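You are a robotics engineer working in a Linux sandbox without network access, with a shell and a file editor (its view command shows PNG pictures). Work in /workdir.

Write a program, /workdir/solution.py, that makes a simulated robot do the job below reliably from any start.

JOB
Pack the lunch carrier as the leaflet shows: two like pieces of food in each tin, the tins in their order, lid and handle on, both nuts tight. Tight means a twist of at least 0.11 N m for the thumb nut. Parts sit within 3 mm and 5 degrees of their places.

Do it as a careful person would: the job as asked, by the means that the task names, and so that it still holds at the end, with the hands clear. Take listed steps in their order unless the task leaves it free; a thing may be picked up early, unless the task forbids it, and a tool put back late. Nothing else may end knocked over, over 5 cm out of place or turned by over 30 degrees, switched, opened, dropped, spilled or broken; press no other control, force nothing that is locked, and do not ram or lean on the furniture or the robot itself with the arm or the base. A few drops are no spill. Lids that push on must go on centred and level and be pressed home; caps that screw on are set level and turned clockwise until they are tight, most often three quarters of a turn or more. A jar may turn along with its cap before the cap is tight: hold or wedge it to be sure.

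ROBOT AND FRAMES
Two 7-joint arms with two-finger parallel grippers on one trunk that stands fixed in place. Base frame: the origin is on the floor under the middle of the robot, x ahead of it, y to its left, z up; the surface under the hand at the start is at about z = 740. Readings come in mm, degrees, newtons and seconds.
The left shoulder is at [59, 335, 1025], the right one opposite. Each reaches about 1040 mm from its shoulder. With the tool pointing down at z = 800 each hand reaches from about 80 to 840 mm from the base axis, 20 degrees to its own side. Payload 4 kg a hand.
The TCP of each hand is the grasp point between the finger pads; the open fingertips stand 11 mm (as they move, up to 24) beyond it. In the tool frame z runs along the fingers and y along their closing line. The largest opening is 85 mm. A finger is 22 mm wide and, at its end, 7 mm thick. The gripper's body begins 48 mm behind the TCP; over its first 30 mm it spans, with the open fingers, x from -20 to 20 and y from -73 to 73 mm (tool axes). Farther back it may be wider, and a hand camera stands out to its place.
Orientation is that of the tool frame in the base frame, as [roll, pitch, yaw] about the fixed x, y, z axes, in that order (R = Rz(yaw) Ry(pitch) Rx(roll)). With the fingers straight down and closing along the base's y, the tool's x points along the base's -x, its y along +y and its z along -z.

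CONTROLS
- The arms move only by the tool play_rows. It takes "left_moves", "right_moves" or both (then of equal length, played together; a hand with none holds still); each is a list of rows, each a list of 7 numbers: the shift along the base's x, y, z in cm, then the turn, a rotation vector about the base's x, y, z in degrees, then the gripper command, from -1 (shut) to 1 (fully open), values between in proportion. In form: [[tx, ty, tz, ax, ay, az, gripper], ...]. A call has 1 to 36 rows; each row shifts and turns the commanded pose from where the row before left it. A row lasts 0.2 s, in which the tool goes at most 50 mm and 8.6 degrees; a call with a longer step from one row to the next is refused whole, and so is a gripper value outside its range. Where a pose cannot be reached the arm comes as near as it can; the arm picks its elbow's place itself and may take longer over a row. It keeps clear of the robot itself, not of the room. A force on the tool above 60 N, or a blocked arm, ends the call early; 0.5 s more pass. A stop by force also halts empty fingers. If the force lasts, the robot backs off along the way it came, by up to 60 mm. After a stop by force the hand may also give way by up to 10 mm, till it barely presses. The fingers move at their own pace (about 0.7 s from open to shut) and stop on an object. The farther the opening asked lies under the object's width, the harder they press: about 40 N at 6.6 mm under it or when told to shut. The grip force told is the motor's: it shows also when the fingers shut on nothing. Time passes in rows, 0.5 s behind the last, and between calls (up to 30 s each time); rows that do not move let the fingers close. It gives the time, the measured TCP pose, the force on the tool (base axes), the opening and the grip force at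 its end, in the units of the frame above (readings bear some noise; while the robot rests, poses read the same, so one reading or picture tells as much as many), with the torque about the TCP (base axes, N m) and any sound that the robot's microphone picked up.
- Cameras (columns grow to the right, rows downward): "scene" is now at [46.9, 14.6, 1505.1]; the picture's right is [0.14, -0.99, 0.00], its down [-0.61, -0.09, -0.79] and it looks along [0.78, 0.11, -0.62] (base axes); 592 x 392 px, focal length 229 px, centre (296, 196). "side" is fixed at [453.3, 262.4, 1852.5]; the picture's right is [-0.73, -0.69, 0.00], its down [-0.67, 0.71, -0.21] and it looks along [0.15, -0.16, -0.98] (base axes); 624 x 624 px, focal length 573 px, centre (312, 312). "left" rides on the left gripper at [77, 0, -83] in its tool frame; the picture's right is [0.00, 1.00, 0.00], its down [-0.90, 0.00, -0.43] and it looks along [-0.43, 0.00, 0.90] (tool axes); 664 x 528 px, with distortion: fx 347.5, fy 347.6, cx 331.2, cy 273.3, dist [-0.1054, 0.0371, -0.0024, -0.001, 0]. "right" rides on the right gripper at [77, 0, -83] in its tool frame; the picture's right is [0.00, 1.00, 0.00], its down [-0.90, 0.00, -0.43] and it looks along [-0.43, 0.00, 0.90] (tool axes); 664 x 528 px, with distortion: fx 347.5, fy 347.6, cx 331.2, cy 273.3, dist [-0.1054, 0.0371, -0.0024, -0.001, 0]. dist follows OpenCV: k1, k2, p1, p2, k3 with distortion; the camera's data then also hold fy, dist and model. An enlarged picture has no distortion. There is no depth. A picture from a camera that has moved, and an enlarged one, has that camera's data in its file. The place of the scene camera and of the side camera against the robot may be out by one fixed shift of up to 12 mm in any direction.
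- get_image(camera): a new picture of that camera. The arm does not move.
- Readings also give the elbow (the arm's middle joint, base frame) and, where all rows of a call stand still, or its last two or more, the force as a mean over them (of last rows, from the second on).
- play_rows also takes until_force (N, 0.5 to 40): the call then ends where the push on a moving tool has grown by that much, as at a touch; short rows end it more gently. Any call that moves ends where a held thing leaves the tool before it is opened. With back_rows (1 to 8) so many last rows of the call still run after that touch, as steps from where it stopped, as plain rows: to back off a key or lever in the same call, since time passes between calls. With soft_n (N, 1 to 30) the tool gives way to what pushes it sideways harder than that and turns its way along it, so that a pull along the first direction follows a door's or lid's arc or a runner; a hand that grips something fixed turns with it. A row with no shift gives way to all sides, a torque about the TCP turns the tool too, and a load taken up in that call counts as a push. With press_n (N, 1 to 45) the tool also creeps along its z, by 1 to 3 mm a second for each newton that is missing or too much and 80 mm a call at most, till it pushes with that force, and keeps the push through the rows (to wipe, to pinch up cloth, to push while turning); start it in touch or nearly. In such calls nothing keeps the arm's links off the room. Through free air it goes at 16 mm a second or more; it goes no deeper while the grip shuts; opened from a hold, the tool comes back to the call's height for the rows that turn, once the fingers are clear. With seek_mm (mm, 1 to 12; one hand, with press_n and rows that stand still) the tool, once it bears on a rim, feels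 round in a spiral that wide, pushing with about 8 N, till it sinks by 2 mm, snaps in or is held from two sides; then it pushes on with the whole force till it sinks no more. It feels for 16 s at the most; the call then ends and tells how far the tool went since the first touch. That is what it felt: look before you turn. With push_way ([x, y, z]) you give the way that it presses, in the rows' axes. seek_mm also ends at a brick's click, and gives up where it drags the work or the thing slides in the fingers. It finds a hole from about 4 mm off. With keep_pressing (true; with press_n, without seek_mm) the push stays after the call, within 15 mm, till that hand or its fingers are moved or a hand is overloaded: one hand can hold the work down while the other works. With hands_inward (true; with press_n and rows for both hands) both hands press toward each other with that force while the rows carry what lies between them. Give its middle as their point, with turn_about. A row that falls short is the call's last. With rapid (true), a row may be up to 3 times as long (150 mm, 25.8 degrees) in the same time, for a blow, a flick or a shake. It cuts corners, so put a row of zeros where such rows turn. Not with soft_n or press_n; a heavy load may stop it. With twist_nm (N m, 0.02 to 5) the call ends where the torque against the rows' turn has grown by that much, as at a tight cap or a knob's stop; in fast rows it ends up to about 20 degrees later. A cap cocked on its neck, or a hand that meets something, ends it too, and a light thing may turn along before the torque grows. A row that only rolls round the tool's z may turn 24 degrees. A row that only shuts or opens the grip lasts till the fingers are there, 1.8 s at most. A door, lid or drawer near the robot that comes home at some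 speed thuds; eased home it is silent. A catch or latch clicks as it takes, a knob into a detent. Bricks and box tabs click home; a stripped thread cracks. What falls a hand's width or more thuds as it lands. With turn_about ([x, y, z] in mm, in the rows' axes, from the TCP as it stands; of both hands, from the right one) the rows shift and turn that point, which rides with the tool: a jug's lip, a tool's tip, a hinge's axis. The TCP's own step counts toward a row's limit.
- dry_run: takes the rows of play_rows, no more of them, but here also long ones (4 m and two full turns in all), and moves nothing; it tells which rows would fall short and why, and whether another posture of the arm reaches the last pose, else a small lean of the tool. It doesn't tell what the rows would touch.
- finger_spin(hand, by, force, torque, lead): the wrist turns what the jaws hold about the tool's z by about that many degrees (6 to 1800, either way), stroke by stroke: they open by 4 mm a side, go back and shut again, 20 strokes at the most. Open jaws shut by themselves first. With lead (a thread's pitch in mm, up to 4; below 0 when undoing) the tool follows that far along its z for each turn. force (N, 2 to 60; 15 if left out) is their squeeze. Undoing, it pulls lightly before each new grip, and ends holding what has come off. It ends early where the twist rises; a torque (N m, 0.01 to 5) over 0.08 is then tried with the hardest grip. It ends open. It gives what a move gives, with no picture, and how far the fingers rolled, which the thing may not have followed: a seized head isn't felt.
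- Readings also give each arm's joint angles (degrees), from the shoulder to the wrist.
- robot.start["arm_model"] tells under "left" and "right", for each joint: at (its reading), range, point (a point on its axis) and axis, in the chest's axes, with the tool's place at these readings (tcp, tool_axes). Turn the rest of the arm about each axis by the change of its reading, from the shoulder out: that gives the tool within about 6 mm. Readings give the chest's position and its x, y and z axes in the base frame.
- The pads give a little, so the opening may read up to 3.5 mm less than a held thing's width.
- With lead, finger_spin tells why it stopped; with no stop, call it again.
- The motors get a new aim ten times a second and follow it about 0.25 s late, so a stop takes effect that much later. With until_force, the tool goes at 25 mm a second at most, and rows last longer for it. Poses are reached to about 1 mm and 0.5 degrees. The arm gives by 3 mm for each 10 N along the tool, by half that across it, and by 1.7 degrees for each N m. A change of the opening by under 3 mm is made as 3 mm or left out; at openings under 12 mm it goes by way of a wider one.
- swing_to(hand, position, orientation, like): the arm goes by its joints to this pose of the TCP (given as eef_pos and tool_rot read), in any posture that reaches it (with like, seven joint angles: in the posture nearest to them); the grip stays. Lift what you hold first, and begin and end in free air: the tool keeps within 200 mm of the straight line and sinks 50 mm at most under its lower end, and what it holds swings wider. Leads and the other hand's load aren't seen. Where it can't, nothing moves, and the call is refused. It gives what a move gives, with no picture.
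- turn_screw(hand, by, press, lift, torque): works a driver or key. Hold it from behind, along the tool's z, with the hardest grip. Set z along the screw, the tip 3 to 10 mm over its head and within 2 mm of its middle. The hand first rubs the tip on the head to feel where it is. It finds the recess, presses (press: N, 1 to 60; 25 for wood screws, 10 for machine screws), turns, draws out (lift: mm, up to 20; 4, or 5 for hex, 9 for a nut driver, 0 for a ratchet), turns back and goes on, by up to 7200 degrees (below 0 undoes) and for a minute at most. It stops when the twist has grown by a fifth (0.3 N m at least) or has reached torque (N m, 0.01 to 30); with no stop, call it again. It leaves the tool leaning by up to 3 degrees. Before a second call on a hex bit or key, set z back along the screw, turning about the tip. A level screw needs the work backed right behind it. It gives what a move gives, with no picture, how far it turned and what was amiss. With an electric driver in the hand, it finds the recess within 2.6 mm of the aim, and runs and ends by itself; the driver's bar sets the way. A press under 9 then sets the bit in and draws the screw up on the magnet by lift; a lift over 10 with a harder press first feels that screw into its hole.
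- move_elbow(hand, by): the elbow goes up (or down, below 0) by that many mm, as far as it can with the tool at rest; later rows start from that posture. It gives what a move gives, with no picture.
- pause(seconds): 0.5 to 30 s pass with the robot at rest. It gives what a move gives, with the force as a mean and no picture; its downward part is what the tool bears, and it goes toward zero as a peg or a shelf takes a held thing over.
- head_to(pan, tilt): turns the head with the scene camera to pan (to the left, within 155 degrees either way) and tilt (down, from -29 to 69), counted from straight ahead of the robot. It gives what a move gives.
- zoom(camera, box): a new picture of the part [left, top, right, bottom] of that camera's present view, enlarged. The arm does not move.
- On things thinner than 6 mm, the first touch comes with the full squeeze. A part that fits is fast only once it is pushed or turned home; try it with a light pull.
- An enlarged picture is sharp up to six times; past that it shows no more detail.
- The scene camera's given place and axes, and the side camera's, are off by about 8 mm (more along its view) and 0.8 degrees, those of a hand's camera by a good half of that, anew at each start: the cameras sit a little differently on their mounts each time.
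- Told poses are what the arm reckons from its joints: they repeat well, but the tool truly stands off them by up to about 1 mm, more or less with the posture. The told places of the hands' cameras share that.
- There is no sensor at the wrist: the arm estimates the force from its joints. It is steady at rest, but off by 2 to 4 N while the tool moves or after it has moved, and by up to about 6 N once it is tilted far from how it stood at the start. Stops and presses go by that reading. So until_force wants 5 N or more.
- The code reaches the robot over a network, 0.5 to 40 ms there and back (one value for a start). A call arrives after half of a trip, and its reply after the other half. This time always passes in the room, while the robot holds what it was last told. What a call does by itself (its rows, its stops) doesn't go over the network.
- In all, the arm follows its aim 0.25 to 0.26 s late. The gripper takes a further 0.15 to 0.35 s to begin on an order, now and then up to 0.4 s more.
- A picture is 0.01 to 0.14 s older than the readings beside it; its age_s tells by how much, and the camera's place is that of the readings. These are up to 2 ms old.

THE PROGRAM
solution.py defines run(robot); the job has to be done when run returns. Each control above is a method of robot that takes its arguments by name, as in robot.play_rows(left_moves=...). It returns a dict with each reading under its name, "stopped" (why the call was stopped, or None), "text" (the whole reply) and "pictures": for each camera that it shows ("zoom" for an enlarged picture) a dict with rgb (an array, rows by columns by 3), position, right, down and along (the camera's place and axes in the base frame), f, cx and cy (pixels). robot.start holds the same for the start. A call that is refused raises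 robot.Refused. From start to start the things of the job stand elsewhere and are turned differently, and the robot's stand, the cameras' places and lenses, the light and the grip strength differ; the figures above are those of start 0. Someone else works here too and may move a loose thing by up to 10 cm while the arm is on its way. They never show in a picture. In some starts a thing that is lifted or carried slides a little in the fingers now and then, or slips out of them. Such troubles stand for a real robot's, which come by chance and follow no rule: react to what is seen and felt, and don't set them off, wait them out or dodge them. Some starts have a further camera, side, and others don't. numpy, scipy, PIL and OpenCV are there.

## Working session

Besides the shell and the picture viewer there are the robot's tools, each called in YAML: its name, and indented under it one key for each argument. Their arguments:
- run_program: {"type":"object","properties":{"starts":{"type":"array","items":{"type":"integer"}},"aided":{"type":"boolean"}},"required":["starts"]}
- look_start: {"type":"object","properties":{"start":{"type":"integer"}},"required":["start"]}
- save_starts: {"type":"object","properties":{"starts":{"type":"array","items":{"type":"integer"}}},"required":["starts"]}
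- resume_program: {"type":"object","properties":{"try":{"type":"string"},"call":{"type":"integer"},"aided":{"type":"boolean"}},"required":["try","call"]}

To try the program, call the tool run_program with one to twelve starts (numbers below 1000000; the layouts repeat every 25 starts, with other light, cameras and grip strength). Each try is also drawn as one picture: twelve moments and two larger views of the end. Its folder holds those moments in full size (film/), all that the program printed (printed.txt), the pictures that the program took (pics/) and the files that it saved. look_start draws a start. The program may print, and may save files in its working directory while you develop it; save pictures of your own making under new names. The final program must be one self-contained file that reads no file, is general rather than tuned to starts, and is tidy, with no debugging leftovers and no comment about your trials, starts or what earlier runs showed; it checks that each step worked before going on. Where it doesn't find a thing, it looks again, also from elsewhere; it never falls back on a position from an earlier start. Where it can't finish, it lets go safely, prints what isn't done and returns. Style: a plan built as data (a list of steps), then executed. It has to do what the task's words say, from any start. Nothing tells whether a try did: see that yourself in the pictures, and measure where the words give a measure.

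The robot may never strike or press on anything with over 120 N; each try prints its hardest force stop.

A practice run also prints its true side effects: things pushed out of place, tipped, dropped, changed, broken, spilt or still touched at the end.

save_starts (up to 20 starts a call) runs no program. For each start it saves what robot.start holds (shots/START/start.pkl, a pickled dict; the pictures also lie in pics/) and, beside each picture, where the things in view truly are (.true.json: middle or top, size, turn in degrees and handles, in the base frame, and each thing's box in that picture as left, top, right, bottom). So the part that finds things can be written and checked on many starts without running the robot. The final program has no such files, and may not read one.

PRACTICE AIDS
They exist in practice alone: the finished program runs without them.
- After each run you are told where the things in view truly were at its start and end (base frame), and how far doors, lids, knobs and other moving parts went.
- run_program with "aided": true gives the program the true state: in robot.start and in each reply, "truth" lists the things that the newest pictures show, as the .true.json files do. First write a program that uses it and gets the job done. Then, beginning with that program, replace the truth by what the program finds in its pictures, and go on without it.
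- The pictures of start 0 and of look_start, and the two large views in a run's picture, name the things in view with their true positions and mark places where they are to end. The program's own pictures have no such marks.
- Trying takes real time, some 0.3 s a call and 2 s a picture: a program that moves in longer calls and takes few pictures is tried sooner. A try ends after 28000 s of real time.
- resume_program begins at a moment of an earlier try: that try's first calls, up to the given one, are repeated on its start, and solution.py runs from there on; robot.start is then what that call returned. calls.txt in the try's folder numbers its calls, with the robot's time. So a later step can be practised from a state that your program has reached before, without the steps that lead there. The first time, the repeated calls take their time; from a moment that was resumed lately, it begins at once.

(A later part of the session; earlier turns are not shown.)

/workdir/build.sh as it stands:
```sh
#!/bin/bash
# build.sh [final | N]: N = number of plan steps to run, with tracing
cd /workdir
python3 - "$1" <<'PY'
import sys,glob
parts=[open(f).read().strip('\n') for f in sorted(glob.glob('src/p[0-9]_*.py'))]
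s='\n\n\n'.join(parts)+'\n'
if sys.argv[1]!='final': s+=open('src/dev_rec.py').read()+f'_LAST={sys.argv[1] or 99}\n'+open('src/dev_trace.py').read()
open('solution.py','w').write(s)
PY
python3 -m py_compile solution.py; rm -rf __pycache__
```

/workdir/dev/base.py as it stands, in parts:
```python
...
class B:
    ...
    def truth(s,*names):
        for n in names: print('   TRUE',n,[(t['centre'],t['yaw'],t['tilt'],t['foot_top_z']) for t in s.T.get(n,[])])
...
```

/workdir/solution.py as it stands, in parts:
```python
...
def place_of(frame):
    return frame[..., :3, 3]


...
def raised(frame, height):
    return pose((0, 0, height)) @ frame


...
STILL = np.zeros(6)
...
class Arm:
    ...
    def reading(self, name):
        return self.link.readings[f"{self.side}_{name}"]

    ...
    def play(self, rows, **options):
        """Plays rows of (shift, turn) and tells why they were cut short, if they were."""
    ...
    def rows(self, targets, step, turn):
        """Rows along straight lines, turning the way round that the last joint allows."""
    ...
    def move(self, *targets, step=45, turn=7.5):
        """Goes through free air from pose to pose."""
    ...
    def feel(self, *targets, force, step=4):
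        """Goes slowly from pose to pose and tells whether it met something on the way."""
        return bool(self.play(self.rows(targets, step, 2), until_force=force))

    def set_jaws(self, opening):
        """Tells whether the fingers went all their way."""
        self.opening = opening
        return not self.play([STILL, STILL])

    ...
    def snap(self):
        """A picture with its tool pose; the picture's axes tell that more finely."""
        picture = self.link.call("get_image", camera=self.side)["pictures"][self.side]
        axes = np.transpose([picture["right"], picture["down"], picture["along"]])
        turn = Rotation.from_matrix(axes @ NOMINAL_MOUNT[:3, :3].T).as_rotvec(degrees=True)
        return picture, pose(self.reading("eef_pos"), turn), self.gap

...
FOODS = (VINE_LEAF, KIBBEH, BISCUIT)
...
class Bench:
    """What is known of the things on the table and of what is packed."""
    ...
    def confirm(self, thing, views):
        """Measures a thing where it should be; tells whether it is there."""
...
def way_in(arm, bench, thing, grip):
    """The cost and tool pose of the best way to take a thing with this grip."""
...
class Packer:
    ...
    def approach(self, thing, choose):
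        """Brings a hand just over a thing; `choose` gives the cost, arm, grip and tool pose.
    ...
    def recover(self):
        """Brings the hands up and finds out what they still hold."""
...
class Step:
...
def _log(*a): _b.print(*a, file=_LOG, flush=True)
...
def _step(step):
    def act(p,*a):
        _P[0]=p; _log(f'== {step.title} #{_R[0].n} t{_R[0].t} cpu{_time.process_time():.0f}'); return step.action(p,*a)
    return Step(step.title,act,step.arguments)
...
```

```bash
cd /workdir; cat > dev/x_food3.py <<'EOF'

def _sweep(p):
    b=p.bench
    things=[t for t in b.loose if t.kind in FOODS]
    plans=[(things[0],[40.2]*12+[39.3]*14+[38.4]*6,0),(things[3],[37.3]*10+[36.4]*10+[34.6]*10+[33]*8,0),(things[1],[41]*14,1),(things[4],[39.6]*20,0)]
    for thing,asks,moving in plans:
        up=4.4
        def choose():
            o=[]
            for arm in p.arms:
                g=thing.kind.grips[0]; c,t=way_in(arm,b,thing,g); o.append((c+2*arm.is_parked,arm,g,t))
            return min(o,key=lambda x:x[0])
        try:
            arm,tool=p.approach(thing,choose)
            arm.feel(raised(tool,4),raised(tool,-14),force=5,step=2.5)
            z0=arm.tool[2,3]; tool=raised(tool,z0+up-tool[2,3])
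            arm.move(tool); out=[]; last=None
            now=lambda:arm.link.readings['time_s']
            rd=lambda s:f"{arm.gap}/{arm.reading('finger_force')}{'!' if s else ''}"
            for i,ask in enumerate(asks):
                if ask!=last: out.append(f'\n    [{ask}]'); last=ask
                t0=now()
                if moving:
                    arm.opening=ask; o=''
                    for k in range(5): o+=rd(arm.play([[0,0,0.3*(-1)**k,0,0,0]]))+'>'
                else:
                    o=rd(not arm.set_jaws(ask))+('*' if now()-t0>1.95 else '')+'>'
                    s=arm.play([[0,0,7,0,0,0],[0,0,7,0,0,0]]); o+=rd(s)
                    if i+1==len(asks) or asks[i+1]!=ask:
                        arm.snap(); ts=[t for l in _R[0].truth.values() for t in l if norm(np.array(t['centre'][:2])-place_of(tool)[:2])<15 and 'platter' not in t['name']]
                        o+=f"(z{ts[0]['foot_top_z']} {ts[0].get('size')})" if ts else '(?)'
                    arm.play(arm.rows([raised(tool,0.5)],7,5))
                out.append(o)
                arm.opening=56
                arm.play([STILL,*arm.rows([tool],5,5)])
            _log('XX',thing.name[:4],[round(float(v)) for v in place_of(thing.frame)[:2]],' '.join(out))
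            arm.move(raised(tool,60))
        except Trouble as e: _log('XX trouble',e); p.recover()
Bench.confirm.__globals__['looks_like0']=looks_like
def looks_like(kind,views,frame):
    return _sys._getframe(1).f_code.co_name=='confirm' or looks_like0(kind,views,frame)
PLAN=[PLAN[0],_step(Step('sweep',_sweep))]
EOF
./build.sh; cat dev/x_food3.py >> solution.py
```

```text
(no output)
```

run_program:
  starts: [0,1,6,10,19,26,2,5]
  aided: true

```text
start 0: the program ran to its end; ended at 642 s after 516 calls; force stops 0; side effects: lc food0b broken; picture: runs/027_start0/film.png
truly, at the start (base frame, mm): carrier frame middle [735.0, 100.0, 813.0], turned -90.0 degrees; green tin middle [587.0, 306.0, 760.0], turned -75.0 degrees; stuffed vine leaf middle [575.0, -245.0, 755.0], turned -10.0 degrees; stuffed vine leaf middle [645.0, -95.0, 755.0], turned 30.0 degrees; red tin middle [618.0, 531.0, 760.0], turned 19.0 degrees; kibbeh dome middle [575.0, -95.0, 757.0], turned -90.0 degrees; kibbeh dome middle [645.0, -170.0, 757.0], turned 70.0 degrees; yellow tin middle [836.0, 301.0, 760.0], turned -78.0 degrees; semolina biscuit middle [575.0, -170.0, 755.0], turned -50.0 degrees; semolina biscuit middle [645.0, -245.0, 755.0], turned 110.0 degrees; carrier lid middle [827.0, -78.0, 754.0], turned 79.0 degrees; carrier handle middle [854.0, -225.0, 771.0], turned -28.0 degrees; thumb nut middle [706.0, 338.0, 748.0], turned -123.0 degrees; thumb nut middle [619.0, 68.0, 748.0], turned -17.0 degrees; blue platter middle [610.0, -170.0, 746.0], turned -90.0 degrees
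truly, at the end (base frame, mm): carrier frame middle [735.0, 100.0, 813.0], turned -90.0 degrees; green tin middle [587.0, 306.0, 760.0], turned -75.0 degrees; stuffed vine leaf middle [575.0, -244.0, 755.0], turned -11.0 degrees; stuffed vine leaf middle [650.0, -92.0, 755.0], turned 34.0 degrees; red tin middle [618.0, 531.0, 760.0], turned 19.0 degrees; kibbeh dome middle [592.0, -122.0, 757.0], turned -92.0 degrees; kibbeh dome middle [645.0, -170.0, 757.0], turned 74.0 degrees; yellow tin middle [836.0, 301.0, 760.0], turned -78.0 degrees; semolina biscuit middle [575.0, -170.0, 755.0], turned -50.0 degrees; semolina biscuit middle [645.0, -245.0, 755.0], turned 110.0 degrees; carrier lid middle [827.0, -78.0, 754.0], turned 79.0 degrees; carrier handle middle [854.0, -225.0, 771.0], turned -28.0 degrees; thumb nut middle [706.0, 338.0, 748.0], turned -123.0 degrees; thumb nut middle [619.0, 68.0, 748.0], turned -17.0 degrees; blue platter middle [610.0, -170.0, 746.0], turned -90.0 degrees
The lunch carrier is packed.

start 1: the program ran to its end; ended at 637 s after 508 calls; force stops 0; side effects: none; picture: runs/027_start1/film.png
truly, at the start (base frame, mm): carrier frame middle [721.0, 180.0, 813.0], turned -61.0 degrees; green tin middle [574.0, 401.0, 760.0], turned -85.0 degrees; stuffed vine leaf middle [555.0, -178.0, 755.0], turned -12.0 degrees; stuffed vine leaf middle [629.0, -30.0, 755.0], turned 28.0 degrees; red tin middle [690.0, 658.0, 760.0], turned -162.0 degrees; kibbeh dome middle [560.0, -28.0, 757.0], turned -92.0 degrees; kibbeh dome middle [627.0, -105.0, 757.0], turned 68.0 degrees; yellow tin middle [747.0, 434.0, 760.0], turned -108.0 degrees; semolina biscuit middle [557.0, -103.0, 755.0], turned -52.0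 degrees; semolina biscuit middle [625.0, -180.0, 755.0], turned 108.0 degrees; carrier lid middle [849.0, -28.0, 754.0], turned -88.0 degrees; carrier handle middle [848.0, -189.0, 771.0], turned -164.0 degrees; thumb nut middle [576.0, 101.0, 748.0], turned -66.0 degrees; thumb nut middle [556.0, 171.0, 748.0], turned 121.0 degrees; blue platter middle [592.0, -104.0, 746.0], turned -92.0 degrees
truly, at the end (base frame, mm): carrier frame middle [721.0, 180.0, 813.0], turned -61.0 degrees; green tin middle [574.0, 401.0, 760.0], turned -85.0 degrees; stuffed vine leaf middle [553.0, -176.0, 755.0], turned -18.0 degrees; stuffed vine leaf middle [628.0, -29.0, 755.0], turned 34.0 degrees; red tin middle [690.0, 658.0, 760.0], turned -162.0 degrees; kibbeh dome middle [557.0, -29.0, 757.0], turned -88.0 degrees; kibbeh dome middle [627.0, -105.0, 757.0], turned 69.0 degrees; yellow tin middle [747.0, 434.0, 760.0], turned -108.0 degrees; semolina biscuit middle [557.0, -103.0, 755.0], turned -52.0 degrees; semolina biscuit middle [625.0, -180.0, 755.0], turned 108.0 degrees; carrier lid middle [849.0, -28.0, 754.0], turned -88.0 degrees; carrier handle middle [848.0, -189.0, 771.0], turned -164.0 degrees; thumb nut middle [576.0, 101.0, 748.0], turned -66.0 degrees; thumb nut middle [556.0, 171.0, 748.0], turned 121.0 degrees; blue platter middle [592.0, -104.0, 746.0], turned -92.0 degrees
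The lunch carrier is packed.

start 6: the program ran to its end; ended at 619 s after 508 calls; force stops 0; side effects: lc food0a broken; picture: runs/027_start6/film.png
truly, at the start (base frame, mm): carrier frame middle [717.0, 183.0, 813.0], turned 157.0 degrees; green tin middle [621.0, 417.0, 760.0], turned -77.0 degrees; stuffed vine leaf middle [575.0, -145.0, 755.0], turned -10.0 degrees; stuffed vine leaf middle [645.0, 5.0, 755.0], turned 30.0 degrees; red tin middle [686.0, 676.0, 760.0], turned -135.0 degrees; kibbeh dome middle [575.0, 5.0, 757.0], turned -90.0 degrees; kibbeh dome middle [645.0, -70.0, 757.0], turned 70.0 degrees; yellow tin middle [788.0, 417.0, 760.0], turned -83.0 degrees; semolina biscuit middle [575.0, -70.0, 755.0], turned -50.0 degrees; semolina biscuit middle [645.0, -145.0, 755.0], turned 110.0 degrees; carrier lid middle [816.0, -12.0, 754.0], turned -100.0 degrees; carrier handle middle [860.0, -161.0, 771.0], turned -144.0 degrees; thumb nut middle [536.0, 155.0, 748.0], turned -39.0 degrees; thumb nut middle [566.0, 99.0, 748.0], turned 45.0 degrees; blue platter middle [610.0, -70.0, 746.0], turned -90.0 degrees
truly, at the end (base frame, mm): carrier frame middle [717.0, 183.0, 813.0], turned 157.0 degrees; green tin middle [621.0, 417.0, 760.0], turned -77.0 degrees; stuffed vine leaf middle [570.0, -150.0, 755.0], turned -11.0 degrees; stuffed vine leaf middle [647.0, 7.0, 755.0], turned 36.0 degrees; red tin middle [686.0, 676.0, 760.0], turned -135.0 degrees; kibbeh dome middle [577.0, 4.0, 757.0], turned -90.0 degrees; kibbeh dome middle [645.0, -70.0, 757.0], turned 71.0 degrees; yellow tin middle [788.0, 417.0, 760.0], turned -83.0 degrees; semolina biscuit middle [575.0, -70.0, 755.0], turned -50.0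 degrees; semolina biscuit middle [645.0, -145.0, 755.0], turned 110.0 degrees; carrier lid middle [816.0, -12.0, 754.0], turned -100.0 degrees; carrier handle middle [860.0, -161.0, 771.0], turned -144.0 degrees; thumb nut middle [536.0, 155.0, 748.0], turned -39.0 degrees; thumb nut middle [566.0, 99.0, 748.0], turned 45.0 degrees; blue platter middle [610.0, -70.0, 746.0], turned -90.0 degrees
The lunch carrier is packed.

start 10: the program ran to its end; ended at 616 s after 508 calls; force stops 0; side effects: lc food0a broken; picture: runs/027_start10/film.png
truly, at the start (base frame, mm): carrier frame middle [752.0, 165.0, 813.0], turned -3.0 degrees; green tin middle [547.0, 361.0, 760.0], turned -84.0 degrees; stuffed vine leaf middle [506.0, -146.0, 755.0], turned -21.0 degrees; stuffed vine leaf middle [604.0, -12.0, 755.0], turned 19.0 degrees; red tin middle [753.0, 555.0, 760.0], turned 98.0 degrees; kibbeh dome middle [535.0, 1.0, 757.0], turned -101.0 degrees; kibbeh dome middle [589.0, -86.0, 757.0], turned 59.0 degrees; yellow tin middle [797.0, 347.0, 760.0], turned -87.0 degrees; semolina biscuit middle [521.0, -72.0, 755.0], turned -61.0 degrees; semolina biscuit middle [575.0, -159.0, 755.0], turned 99.0 degrees; carrier lid middle [749.0, -66.0, 754.0], turned -95.0 degrees; carrier handle middle [750.0, -301.0, 771.0], turned 79.0 degrees; thumb nut middle [467.0, 149.0, 748.0], turned 64.0 degrees; thumb nut middle [698.0, 300.0, 748.0], turned 3.0 degrees; blue platter middle [555.0, -79.0, 746.0], turned -101.0 degrees
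truly, at the end (base frame, mm): carrier frame middle [752.0, 165.0, 813.0], turned -3.0 degrees; green tin middle [547.0, 361.0, 760.0], turned -84.0 degrees; stuffed vine leaf middle [501.0, -148.0, 755.0], turned -15.0 degrees; stuffed vine leaf middle [598.0, -7.0, 755.0], turned 18.0 degrees; red tin middle [753.0, 555.0, 760.0], turned 98.0 degrees; kibbeh dome middle [537.0, 0.0, 757.0], turned -107.0 degrees; kibbeh dome middle [590.0, -86.0, 757.0], turned 56.0 degrees; yellow tin middle [797.0, 347.0, 760.0], turned -87.0 degrees; semolina biscuit middle [521.0, -73.0, 755.0], turned -61.0 degrees; semolina biscuit middle [575.0, -159.0, 755.0], turned 99.0 degrees; carrier lid middle [749.0, -66.0, 754.0], turned -95.0 degrees; carrier handle middle [750.0, -301.0, 771.0], turned 79.0 degrees; thumb nut middle [467.0, 149.0, 748.0], turned 64.0 degrees; thumb nut middle [698.0, 300.0, 748.0], turned 3.0 degrees; blue platter middle [555.0, -79.0, 746.0], turned -101.0 degrees
The lunch carrier is packed.

start 19: the program ran to its end; ended at 618 s after 508 calls; force stops 0; side effects: lc food0a broken; picture: runs/027_start19/film.png
truly, at the start (base frame, mm): carrier frame middle [712.0, 221.0, 813.0], turned 177.0 degrees; green tin middle [540.0, 354.0, 760.0], turned -88.0 degrees; stuffed vine leaf middle [519.0, -84.0, 755.0], turned -8.0 degrees; stuffed vine leaf middle [583.0, 69.0, 755.0], turned 32.0 degrees; red tin middle [668.0, 656.0, 760.0], turned -104.0 degrees; kibbeh dome middle [513.0, 66.0, 757.0], turned -88.0 degrees; kibbeh dome middle [586.0, -6.0, 757.0], turned 72.0 degrees; yellow tin middle [784.0, 397.0, 760.0], turned -100.0 degrees; semolina biscuit middle [516.0, -9.0, 755.0], turned -48.0 degrees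; semolina biscuit middle [589.0, -81.0, 755.0], turned 112.0 degrees; carrier lid middle [753.0, -14.0, 754.0], turned -87.0 degrees; carrier handle middle [750.0, -209.0, 771.0], turned 53.0 degrees; thumb nut middle [592.0, 205.0, 748.0], turned -14.0 degrees; thumb nut middle [661.0, 376.0, 748.0], turned 29.0 degrees; blue platter middle [551.0, -8.0, 746.0], turned -88.0 degrees
truly, at the end (base frame, mm): carrier frame middle [712.0, 221.0, 813.0], turned 177.0 degrees; green tin middle [540.0, 354.0, 760.0], turned -88.0 degrees; stuffed vine leaf middle [520.0, -85.0, 755.0], turned -4.0 degrees; stuffed vine leaf middle [579.0, 70.0, 755.0], turned 33.0 degrees; red tin middle [668.0, 656.0, 760.0], turned -104.0 degrees; kibbeh dome middle [512.0, 66.0, 757.0], turned -90.0 degrees; kibbeh dome middle [586.0, -7.0, 757.0], turned 70.0 degrees; yellow tin middle [784.0, 397.0, 760.0], turned -100.0 degrees; semolina biscuit middle [516.0, -9.0, 755.0], turned -48.0 degrees; semolina biscuit middle [589.0, -81.0, 755.0], turned 112.0 degrees; carrier lid middle [753.0, -14.0, 754.0], turned -87.0 degrees; carrier handle middle [750.0, -209.0, 771.0], turned 53.0 degrees; thumb nut middle [592.0, 205.0, 748.0], turned -14.0 degrees; thumb nut middle [661.0, 376.0, 748.0], turned 29.0 degrees; blue platter middle [551.0, -8.0, 746.0], turned -88.0 degrees
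The lunch carrier is packed.

start 26: the program ran to its end; ended at 628 s after 508 calls; force stops 0; side effects: lc food0a broken; picture: runs/027_start26/film.png
truly, at the start (base frame, mm): carrier frame middle [721.0, 180.0, 813.0], turned -61.0 degrees; green tin middle [574.0, 401.0, 760.0], turned -85.0 degrees; stuffed vine leaf middle [555.0, -178.0, 755.0], turned -12.0 degrees; stuffed vine leaf middle [629.0, -30.0, 755.0], turned 28.0 degrees; red tin middle [690.0, 658.0, 760.0], turned -162.0 degrees; kibbeh dome middle [560.0, -28.0, 757.0], turned -92.0 degrees; kibbeh dome middle [627.0, -105.0, 757.0], turned 68.0 degrees; yellow tin middle [747.0, 434.0, 760.0], turned -108.0 degrees; semolina biscuit middle [557.0, -103.0, 755.0], turned -52.0 degrees; semolina biscuit middle [625.0, -180.0, 755.0], turned 108.0 degrees; carrier lid middle [849.0, -28.0, 754.0], turned -88.0 degrees; carrier handle middle [848.0, -189.0, 771.0], turned -164.0 degrees; thumb nut middle [576.0, 101.0, 748.0], turned -66.0 degrees; thumb nut middle [556.0, 171.0, 748.0], turned 121.0 degrees; blue platter middle [592.0, -104.0, 746.0], turned -92.0 degrees
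truly, at the end (base frame, mm): carrier frame middle [721.0, 180.0, 813.0], turned -61.0 degrees; green tin middle [574.0, 401.0, 760.0], turned -85.0 degrees; stuffed vine leaf middle [556.0, -178.0, 755.0], turned -15.0 degrees; stuffed vine leaf middle [630.0, -30.0, 755.0], turned 28.0 degrees; red tin middle [690.0, 658.0, 760.0], turned -162.0 degrees; kibbeh dome middle [558.0, -30.0, 757.0], turned -87.0 degrees; kibbeh dome middle [628.0, -105.0, 757.0], turned 70.0 degrees; yellow tin middle [747.0, 434.0, 760.0], turned -108.0 degrees; semolina biscuit middle [557.0, -103.0, 755.0], turned -52.0 degrees; semolina biscuit middle [625.0, -180.0, 755.0], turned 108.0 degrees; carrier lid middle [849.0, -28.0, 754.0], turned -88.0 degrees; carrier handle middle [848.0, -189.0, 771.0], turned -164.0 degrees; thumb nut middle [576.0, 101.0, 748.0], turned -66.0 degrees; thumb nut middle [556.0, 171.0, 748.0], turned 121.0 degrees; blue platter middle [592.0, -104.0, 746.0], turned -92.0 degrees
The lunch carrier is packed.

start 2: the program ran to its end; ended at 632 s after 508 calls; force stops 0; side effects: none; picture: runs/027_start2/film.png
truly, at the start (base frame, mm): carrier frame middle [661.0, 85.0, 813.0], turned -94.0 degrees; green tin middle [562.0, 278.0, 760.0], turned -92.0 degrees; stuffed vine leaf middle [509.0, -240.0, 755.0], turned -22.0 degrees; stuffed vine leaf middle [609.0, -108.0, 755.0], turned 18.0 degrees; red tin middle [741.0, 512.0, 760.0], turned -111.0 degrees; kibbeh dome middle [541.0, -94.0, 757.0], turned -102.0 degrees; kibbeh dome middle [593.0, -182.0, 757.0], turned 58.0 degrees; yellow tin middle [771.0, 290.0, 760.0], turned -110.0 degrees; semolina biscuit middle [525.0, -167.0, 755.0], turned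 -62.0 degrees; semolina biscuit middle [577.0, -255.0, 755.0], turned 98.0 degrees; carrier lid middle [760.0, -94.0, 754.0], turned -104.0 degrees; carrier handle middle [775.0, -271.0, 771.0], turned -10.0 degrees; thumb nut middle [553.0, 64.0, 748.0], turned -42.0 degrees; thumb nut middle [519.0, 126.0, 748.0], turned 8.0 degrees; blue platter middle [559.0, -174.0, 746.0], turned -102.0 degrees
truly, at the end (base frame, mm): carrier frame middle [661.0, 85.0, 813.0], turned -94.0 degrees; green tin middle [562.0, 278.0, 760.0], turned -92.0 degrees; stuffed vine leaf middle [499.0, -246.0, 755.0], turned -15.0 degrees; stuffed vine leaf middle [608.0, -108.0, 755.0], turned 18.0 degrees; red tin middle [741.0, 512.0, 760.0], turned -111.0 degrees; kibbeh dome middle [544.0, -91.0, 757.0], turned -105.0 degrees; kibbeh dome middle [593.0, -182.0, 757.0], turned 60.0 degrees; yellow tin middle [771.0, 290.0, 760.0], turned -110.0 degrees; semolina biscuit middle [525.0, -167.0, 755.0], turned -62.0 degrees; semolina biscuit middle [577.0, -255.0, 755.0], turned 98.0 degrees; carrier lid middle [760.0, -94.0, 754.0], turned -104.0 degrees; carrier handle middle [775.0, -271.0, 771.0], turned -10.0 degrees; thumb nut middle [553.0, 64.0, 748.0], turned -42.0 degrees; thumb nut middle [519.0, 126.0, 748.0], turned 8.0 degrees; blue platter middle [559.0, -174.0, 746.0], turned -102.0 degrees
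The lunch carrier is packed.

start 5: the program ran to its end; ended at 634 s after 509 calls; force stops 0; side effects: none; picture: runs/027_start5/film.png
truly, at the start (base frame, mm): carrier frame middle [734.0, 169.0, 813.0], turned -8.0 degrees; green tin middle [600.0, 350.0, 760.0], turned -87.0 degrees; stuffed vine leaf middle [569.0, -179.0, 755.0], turned -4.0 degrees; stuffed vine leaf middle [624.0, -23.0, 755.0], turned 36.0 degrees; red tin middle [694.0, 558.0, 760.0], turned 95.0 degrees; kibbeh dome middle [554.0, -30.0, 757.0], turned -84.0 degrees; kibbeh dome middle [632.0, -97.0, 757.0], turned 76.0 degrees; yellow tin middle [775.0, 353.0, 760.0], turned -80.0 degrees; semolina biscuit middle [562.0, -104.0, 755.0], turned -44.0 degrees; semolina biscuit middle [639.0, -172.0, 755.0], turned 116.0 degrees; carrier lid middle [783.0, -51.0, 754.0], turned 165.0 degrees; carrier handle middle [639.0, -301.0, 771.0], turned 9.0 degrees; thumb nut middle [577.0, 521.0, 748.0], turned -161.0 degrees; thumb nut middle [738.0, -161.0, 748.0], turned -42.0 degrees; blue platter middle [597.0, -101.0, 746.0], turned -84.0 degrees
truly, at the end (base frame, mm): carrier frame middle [734.0, 169.0, 813.0], turned -8.0 degrees; green tin middle [600.0, 350.0, 760.0], turned -87.0 degrees; stuffed vine leaf middle [569.0, -179.0, 755.0], turned 0.0 degrees; stuffed vine leaf middle [623.0, -24.0, 755.0], turned 36.0 degrees; red tin middle [694.0, 558.0, 760.0], turned 95.0 degrees; kibbeh dome middle [553.0, -30.0, 757.0], turned -90.0 degrees; kibbeh dome middle [632.0, -97.0, 757.0], turned 75.0 degrees; yellow tin middle [775.0, 353.0, 760.0], turned -80.0 degrees; semolina biscuit middle [562.0, -104.0, 755.0], turned -44.0 degrees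; semolina biscuit middle [639.0, -172.0, 755.0], turned 116.0 degrees; carrier lid middle [783.0, -51.0, 754.0], turned 165.0 degrees; carrier handle middle [639.0, -301.0, 771.0], turned 9.0 degrees; thumb nut middle [577.0, 521.0, 748.0], turned -161.0 degrees; thumb nut middle [738.0, -161.0, 748.0], turned -42.0 degrees; blue platter middle [597.0, -101.0, 746.0], turned -84.0 degrees
The lunch carrier is packed.
```

```bash
cd /workdir; for s in 0 6 10 19 26; do echo "== $s"; awk '/^XX vine/{p=1} /^  #|^XX kibb|^     [a-z]/{p=0} p' runs/027_start$s/log.txt | cut -c1-400; done
```

```text
== 0
XX vine [575, -244] 
    [40.2] 41.0/1.7>41.0/1.3 39.8/1.7>39.8/1.9 41.0/1.5>41.0/1.2 40.6/0.0!>41.0/0.1 39.4/1.8>38.6/0.8 39.4/1.4>39.4/1.2 39.4/1.2>38.6/1.2 39.4/1.6>38.6/0.9 39.4/1.8>39.4/1.1 39.4/1.5>38.6/1.3 39.4/1.6>39.4/1.0 41.0/0.5>41.0/0.5(z[758.0, 780.0] [43.0, 43.0, 22.0]) 
    [39.3] 40.2/0.3!>40.2/1.0 39.8/0.9>39.4/0.6 39.8/1.1>39.8/0.8 40.2/0.6>39.8/0.7 38.2/1.7>38.2/1.1 39.8/1.9>39.8/0.9 39.8/0.6>39.8/0.4 37.8/2.1>37.8/2.1 39.8/0.0!*>40.2/0.2 37.8/1.6>37.8/1.4 38.2/2.2>37.8/1.3 37.8/1.8>37.8/1.5 40.2/0.5>40.2/0.2 37.8/1.5>37.8/1.5(z[758.0, 780.0] [43.0, 43.0, 22.0]) 
    [38.4] 39.4/0.5!*>39.4/0.6 38.2/1.1>38.2/0.1 38.6/1.0>38.6/0.5 39.4/0.7>38.6/0.2 39.4/0.1!>39.4/0.1 38.6/0.8>38.2/0.6(z[758.0, 780.0] [43.0, 43.0, 22.0])
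XX vine [644, -94] 
    [37.3] 38.2/3.1>38.2/2.3 37.4/3.3>37.4/3.4 37.8/2.7>37.8/2.8 38.2/2.5>38.2/2.3 37.1/3.7>38.2/0.0 38.2/2.4>38.2/1.9 37.4/3.0>37.4/2.3 37.1/3.2>37.1/3.7 38.6/1.8>38.2/2.2 38.2/2.3>38.2/2.6(z[758.0, 779.0] [43.0, 43.0, 22.0]) 
    [36.4] 37.4/2.9*>37.4/3.0 37.4/2.9>37.4/3.2 37.1/3.7>36.7/3.1 37.4/3.1>37.4/2.9 36.7/4.4>36.7/3.7 37.1/4.0>37.1/3.0 37.4/2.8>37.4/2.4 37.4/3.0>37.4/3.7 36.7/3.8>36.7/3.5 37.4/2.7>37.4/2.6(z[758.0, 779.0] [43.0, 43.0, 22.0]) 
    [34.6] 38.6/13.6!*>36.3/4.3 36.3/4.5>36.3/4.0 36.3/4.5>36.3/3.9 36.7/4.6>36.3/3.9 36.7/4.3>36.7/4.2 41.3/7.1!*>35.9/4.7 35.5/0.7!*>35.5/1.3 35.1/1.0>35.1/0.9 35.1/0.5>35.1/0.4 34.3/1.3>34.3/1.5(z[758.0, 780.0] [43.0, 43.0, 22.0]) 
    [33] 33.9/1.9>33.9/2.5 33.1/2.6>33.1/2.5 33.5/2.2>33.5/2.2 33.9/2.0!*>33.9/1.8 33.5/2.4>33.5/2.4 33.9/1.6>33.9/2.0 33.1/3.4>33.1/2.9 33.5/2.6>33.5/2.2(z[758.0, 780.0] [43.0, 43.0, 22.0])
== 6
XX vine [645, 5] 
    [40.2] 40.4/1.2>40.4/0.6 40.8/1.2>40.8/0.9 39.6/1.9>39.6/1.7 40.8/0.8>40.4/1.0 39.6/1.4>39.6/1.1 40.8/0.8>40.8/0.3 39.6/1.5>39.6/1.1 40.4/1.1>40.4/0.7 40.8/1.3>40.8/0.9 39.6/1.3>39.6/1.2 40.4/0.4>40.4/0.7 39.1/1.4>39.1/1.6(z[758.0, 780.0] [43.0, 43.0, 22.0]) 
    [39.3] 39.6/1.3>39.6/0.8 39.6/1.0>39.6/1.3 38.9/2.5>38.9/1.3 39.1/2.0>39.1/1.6 39.1/1.5>39.1/1.0 39.6/1.2>39.6/1.0 39.1/1.6>39.1/0.6 39.6/0.4!>39.6/0.5 37.9/1.5>37.9/1.4 37.9/1.6>37.9/1.4 39.1/0.8!>39.1/0.7 39.1/0.1>39.1/0.2 39.6/1.0>39.6/0.6 39.6/1.0>39.6/0.6(z[758.0, 779.0] [43.0, 43.0, 22.0]) 
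    [38.4] 37.9/0.9>37.9/0.8 37.6/1.8>37.6/1.3 37.6/1.4>37.6/1.2 38.4/1.0>38.4/0.8 38.9/0.9>38.9/1.0 37.6/1.2>37.6/1.1(z[758.0, 780.0] [43.0, 43.0, 22.0])
XX vine [575, -145] 
    [37.3] 38.4/3.2>38.4/2.3 37.2/3.6>37.2/3.2 38.4/1.9>38.4/2.1 36.8/3.9>36.4/4.0 36.8/4.6>36.4/3.7 37.2/4.0>37.2/3.3 38.4/2.5>38.4/1.7 36.8/3.4>36.8/3.6 38.4/2.3>38.4/1.6 36.4/4.2>36.4/3.9(z[758.0, 779.0] [43.0, 43.0, 22.0]) 
    [36.4] 36.0/5.2>35.5/4.7 36.4/4.5>36.4/4.0 37.6/2.4>37.6/3.0 37.6/2.9>37.2/2.8 35.5/5.4>35.5/5.0 36.4/4.0>36.0/4.2 37.6/2.7>37.6/2.6 37.6/2.4>37.6/2.9 35.5/4.6>35.5/4.9 35.5/5.6>35.5/4.6(z[757.0, 778.0] [43.0, 43.0, 22.0]) 
    [34.6] 35.2/6.2>35.2/5.9 34.8/5.9>34.8/5.9 34.8/6.0>34.8/5.4 34.8/5.9>34.8/6.1 34.4/6.8>34.0/6.8 34.8/0.4!*>34.8/1.2 34.4/2.1>34.4/1.1 34.0/2.0>34.0/1.6 34.8/1.2>34.4/1.2 34.4/1.9>34.4/1.7(z[757.0, 779.0] [43.0, 43.0, 22.0]) 
    [33] 34.0/1.8>33.6/1.6 32.9/2.9>32.9/2.8 32.4/2.8>32.4/3.3 34.0/1.8>33.6/1.4 32.9/3.1>32.4/3.0 34.0/2.5>34.0/1.7 33.1/2.8>33.1/2.0 32.4/3.5>32.4/2.7(z[758.0, 779.0] [43.0, 43.0, 22.0])
== 10
XX vine [603, -12] 
    [40.2] 40.5/1.3>40.5/0.8 40.5/1.2>40.5/0.3 40.8/1.2>41.5/0.9 39.4/1.8>39.4/1.6 40.8/1.3>40.8/1.1 39.1/1.4>39.1/1.6 40.5/0.9>40.5/1.1 40.8/1.0>40.8/0.6 38.8/2.2>38.8/1.9 40.5/0.5!>40.8/0.3 38.8/1.4>39.1/1.9 39.1/2.2>39.1/1.1(z[759.0, 780.0] [43.0, 43.0, 22.0]) 
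    [39.3] 38.8/2.3>38.8/2.0 38.8/1.8>38.8/1.9 40.5/0.0!*>39.4/0.1 38.8/1.8>38.8/1.4 39.4/0.9>39.4/1.0 39.4/0.5!>39.4/0.9 40.1/0.8>40.1/0.7 38.4/1.1>38.4/1.8 39.4/0.5>39.4/1.1 40.1/0.4!>40.1/0.6 39.4/0.8>39.4/1.1 39.4/1.0>39.4/0.9 38.4/1.7>38.4/1.0 39.4/0.4>39.4/1.0(z[758.0, 779.0] [43.0, 43.0, 22.0]) 
    [38.4] 38.8/1.4>38.8/1.5 32.3/10.8>39.4/0.1! 38.1/2.4>38.1/2.0 38.8/0.5>38.8/1.5 37.7/2.0>38.1/1.7 38.8/1.2>38.8/0.9(z[759.0, 780.0] [43.0, 43.0, 22.0])
XX vine [505, -147] 
    [37.3] 38.4/2.9>38.4/2.6 38.4/2.9*>38.4/2.7 38.1/3.2>38.1/2.6 38.4/2.8>38.4/2.6 37.7/3.1>37.7/3.8 37.1/4.5>37.1/3.9 38.8/2.5>38.8/2.2 38.4/3.1>38.4/2.9 38.1/3.7>38.1/3.1 38.4/3.4>38.4/3.2(z[758.0, 779.0] [43.0, 43.0, 22.0]) 
    [36.4] 37.1/3.8>37.1/4.0 38.1/4.0>38.1/3.1 37.7/3.3>37.7/3.4 37.1/3.8>37.1/3.6 38.1/3.7>37.7/2.9 37.7/3.2>37.7/3.7 36.4/4.3>36.4/4.5 36.7/4.5>36.7/3.9 37.7/3.9>37.7/2.8 36.4/4.6>36.4/5.2(z[758.0, 779.0] [43.0, 43.0, 22.0]) 
    [34.6] 36.4/4.7>36.4/5.0 36.4/5.2>36.4/4.3 34.7/25.0*>34.3/0.0! 40.8/0.0>35.4/3.2! 34.0/1.8>34.0/1.8 35.4/1.2>35.4/1.5 34.0/1.9>34.0/2.5 35.4/0.9>35.4/1.5 35.4/0.1!*>35.4/0.7 34.7/0.2!*>35.4/0.5(z[758.0, 779.0] [43.0, 43.0, 22.0]) 
    [33] 33.7/2.0>33.7/1.8 33.3/1.7>33.3/2.2 33.7/1.6>33.7/1.9 32.6/2.3>32.6/2.5 33.3/2.6>33.3/2.3 33.7/1.6>33.7/1.6 27.5/13.3*>34.0/0.0! 33.3/1.4>33.3/0.7(z[758.0, 780.0] [43.0, 43.0, 22.0])
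== 19
XX vine [582, 69] 
    [40.2] 40.5/0.2>40.5/0.7 39.2/1.1>39.2/1.4 40.0/1.0>40.0/1.0 40.5/1.1>40.5/0.8 40.5/0.2>40.5/0.5 39.2/1.2>39.2/1.3 40.5/1.3>40.5/1.2 40.5/1.1>40.5/0.4 39.2/1.0>39.2/1.4 40.5/0.1>40.5/0.7 40.5/0.4>40.5/1.0 40.7/1.0>40.5/0.7(z[758.0, 779.0] [43.0, 43.0, 22.0]) 
    [39.3] 39.6/0.0!*>40.0/0.0 38.1/1.3>38.1/0.5 40.0/0.5>40.0/0.1 38.1/1.4>38.1/1.0 40.0/0.6>40.0/0.6 40.0/0.8>40.0/0.5 39.2/0.9>39.2/0.3 39.2/1.2>39.2/0.6 39.6/0.1>39.6/0.1 39.6/0.5>39.6/0.9 39.6/1.1>39.6/0.7 40.0/0.6>40.0/0.2 40.0/0.1>40.0/0.6 39.2/0.4>39.2/0.7(z[757.0, 779.0] [43.0, 43.0, 22.0]) 
    [38.4] 38.5/0.7>38.5/1.1 38.7/0.8>38.7/0.7 37.2/2.0>37.6/1.0 38.5/0.8>38.5/0.5 38.7/0.4>38.7/0.8 37.6/1.7>37.6/0.9(z[758.0, 780.0] [43.0, 43.0, 22.0])
XX vine [518, -84] 
    [37.3] 36.1/4.0>36.1/3.9 38.5/2.2>38.1/1.9 36.3/3.9>36.3/3.9 37.2/2.2>37.2/2.3 37.6/0.3!*>37.6/0.5 36.3/1.8>36.1/1.1 36.3/1.6>36.3/1.7 36.1/2.1>36.1/1.1 36.3/1.7>36.1/1.0 36.1/1.7>36.1/1.4(z[758.0, 779.0] [43.0, 43.0, 22.0]) 
    [36.4] 36.1/1.8>36.1/1.5 36.7/0.1!*>37.2/0.5 36.3/0.3>36.3/0.5 36.3/1.3>36.3/0.5 36.7/0.7>36.7/0.4 35.2/1.0>35.2/1.9 36.7/0.0!*>36.7/0.2 36.7/0.5>36.7/0.3 37.2/1.0>37.2/0.2 36.3/0.3*>36.3/0.7(z[759.0, 780.0] [43.0, 43.0, 22.0]) 
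    [34.6] 33.7/2.5>33.7/1.9 34.8/1.1>34.8/1.3 34.3/1.4>34.3/1.7 34.3/1.7>34.3/1.8 34.1/1.5>34.1/1.5 33.7/2.0>33.7/2.4 34.8/1.2>34.8/1.4 34.3/1.8>34.3/1.5 34.1/2.1>34.3/1.3 34.1/2.1>34.1/1.8(z[758.0, 780.0] [43.0, 43.0, 22.0]) 
    [33] 33.7/2.9>33.7/1.7 31.9/3.6>31.9/3.7 32.3/2.9>32.3/3.5 32.3/3.2>32.3/3.0 33.7/2.2>33.7/1.6 31.9/3.5>31.9/3.0 31.9/3.8>31.9/3.2 33.2/2.1>33.7/2.1(z[758.0, 779.0] [43.0, 43.0, 22.0])
== 26
XX vine [629, -31] 
    [40.2] 40.4/0.2>40.4/0.1 40.4/0.2>40.4/0.1 40.4/0.0>40.4/0.2 40.4/0.0>40.4/0.0 40.4/0.0>40.4/0.0 40.0/0.0>40.4/0.2 40.0/0.1>40.0/0.1 40.0/0.0>40.0/0.1 40.0/0.0>40.0/0.1 40.0/0.1>40.0/0.1 40.0/0.1>40.0/0.1 40.0/0.0>40.0/0.0(z[744.0, 765.0] [43.0, 43.0, 22.0]) 
    [39.3] 39.2/0.1>39.2/0.1 39.2/0.0>39.2/0.0 39.2/0.1>39.2/0.0 39.2/0.0>39.2/0.0 39.2/0.0>39.2/0.0 39.2/0.1>39.2/0.1 39.2/0.0>39.2/0.0 39.2/0.0>39.2/0.0 39.2/0.1>39.2/0.0 39.2/0.0>39.2/0.1 39.2/0.1>39.2/0.0 39.2/0.0>39.2/0.1 39.2/0.1>39.2/0.0 39.2/0.1>39.2/0.1(z[744.0, 765.0] [43.0, 43.0, 22.0]) 
    [38.4] 38.0/0.0>38.0/0.1 38.0/0.1>38.0/0.0 38.0/0.0>38.0/0.0 38.0/0.1>38.0/0.2 38.0/0.0>38.0/0.1 38.0/0.0>38.0/0.1(z[744.0, 765.0] [43.0, 43.0, 22.0])
XX vine [556, -178] 
    [37.3] 38.0/2.1>38.0/2.1 38.4/1.7>38.4/1.7 38.0/2.0>38.0/1.5 38.4/2.2>38.4/1.5 38.4/1.4*>38.4/1.3 38.4/1.8!>38.4/1.6 38.0/1.8!*>38.0/1.5 38.0/2.0>38.0/1.7 32.8/17.6*>38.0/1.2! 37.6/0.1!*>38.0/1.0(z[758.0, 779.0] [43.0, 43.0, 22.0]) 
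    [36.4] 36.9/1.6!>36.4/0.5 36.9/0.9>36.9/0.5 30.8/0.0>37.2/1.0! 36.4/0.7>36.4/0.8 36.4/0.2>36.4/0.7 36.9/0.9>36.9/0.6 38.4/1.0!*>36.9/0.5 36.4/0.2!*>36.9/0.4 36.9/0.0>36.9/0.7 37.2/0.1>37.2/0.3(z[758.0, 779.0] [43.0, 43.0, 22.0]) 
    [34.6] 35.2/1.5!*>34.8/1.0 35.2/1.0>35.2/0.9 35.2/1.4!*>35.2/1.5 34.0/19.7*>34.8/0.1! 30.0/0.0>35.6/0.7! 34.8/0.9>34.8/0.2 34.8/1.5>34.8/0.8 35.2/0.4>35.2/0.4 34.8/0.9>34.4/0.9 34.8/0.6>34.8/0.4(z[759.0, 780.0] [43.0, 43.0, 22.0]) 
    [33] 33.2/1.5>33.2/1.4 33.5/1.4>33.5/1.5 42.4/0.1!*>33.5/0.0 33.5/1.0>33.5/0.8 33.5/0.1!*>33.5/0.7 32.8/1.0>32.8/0.5 33.2/0.9>33.2/0.4 33.2/0.7>33.2/1.0(z[758.0, 779.0] [43.0, 43.0, 22.0])
```

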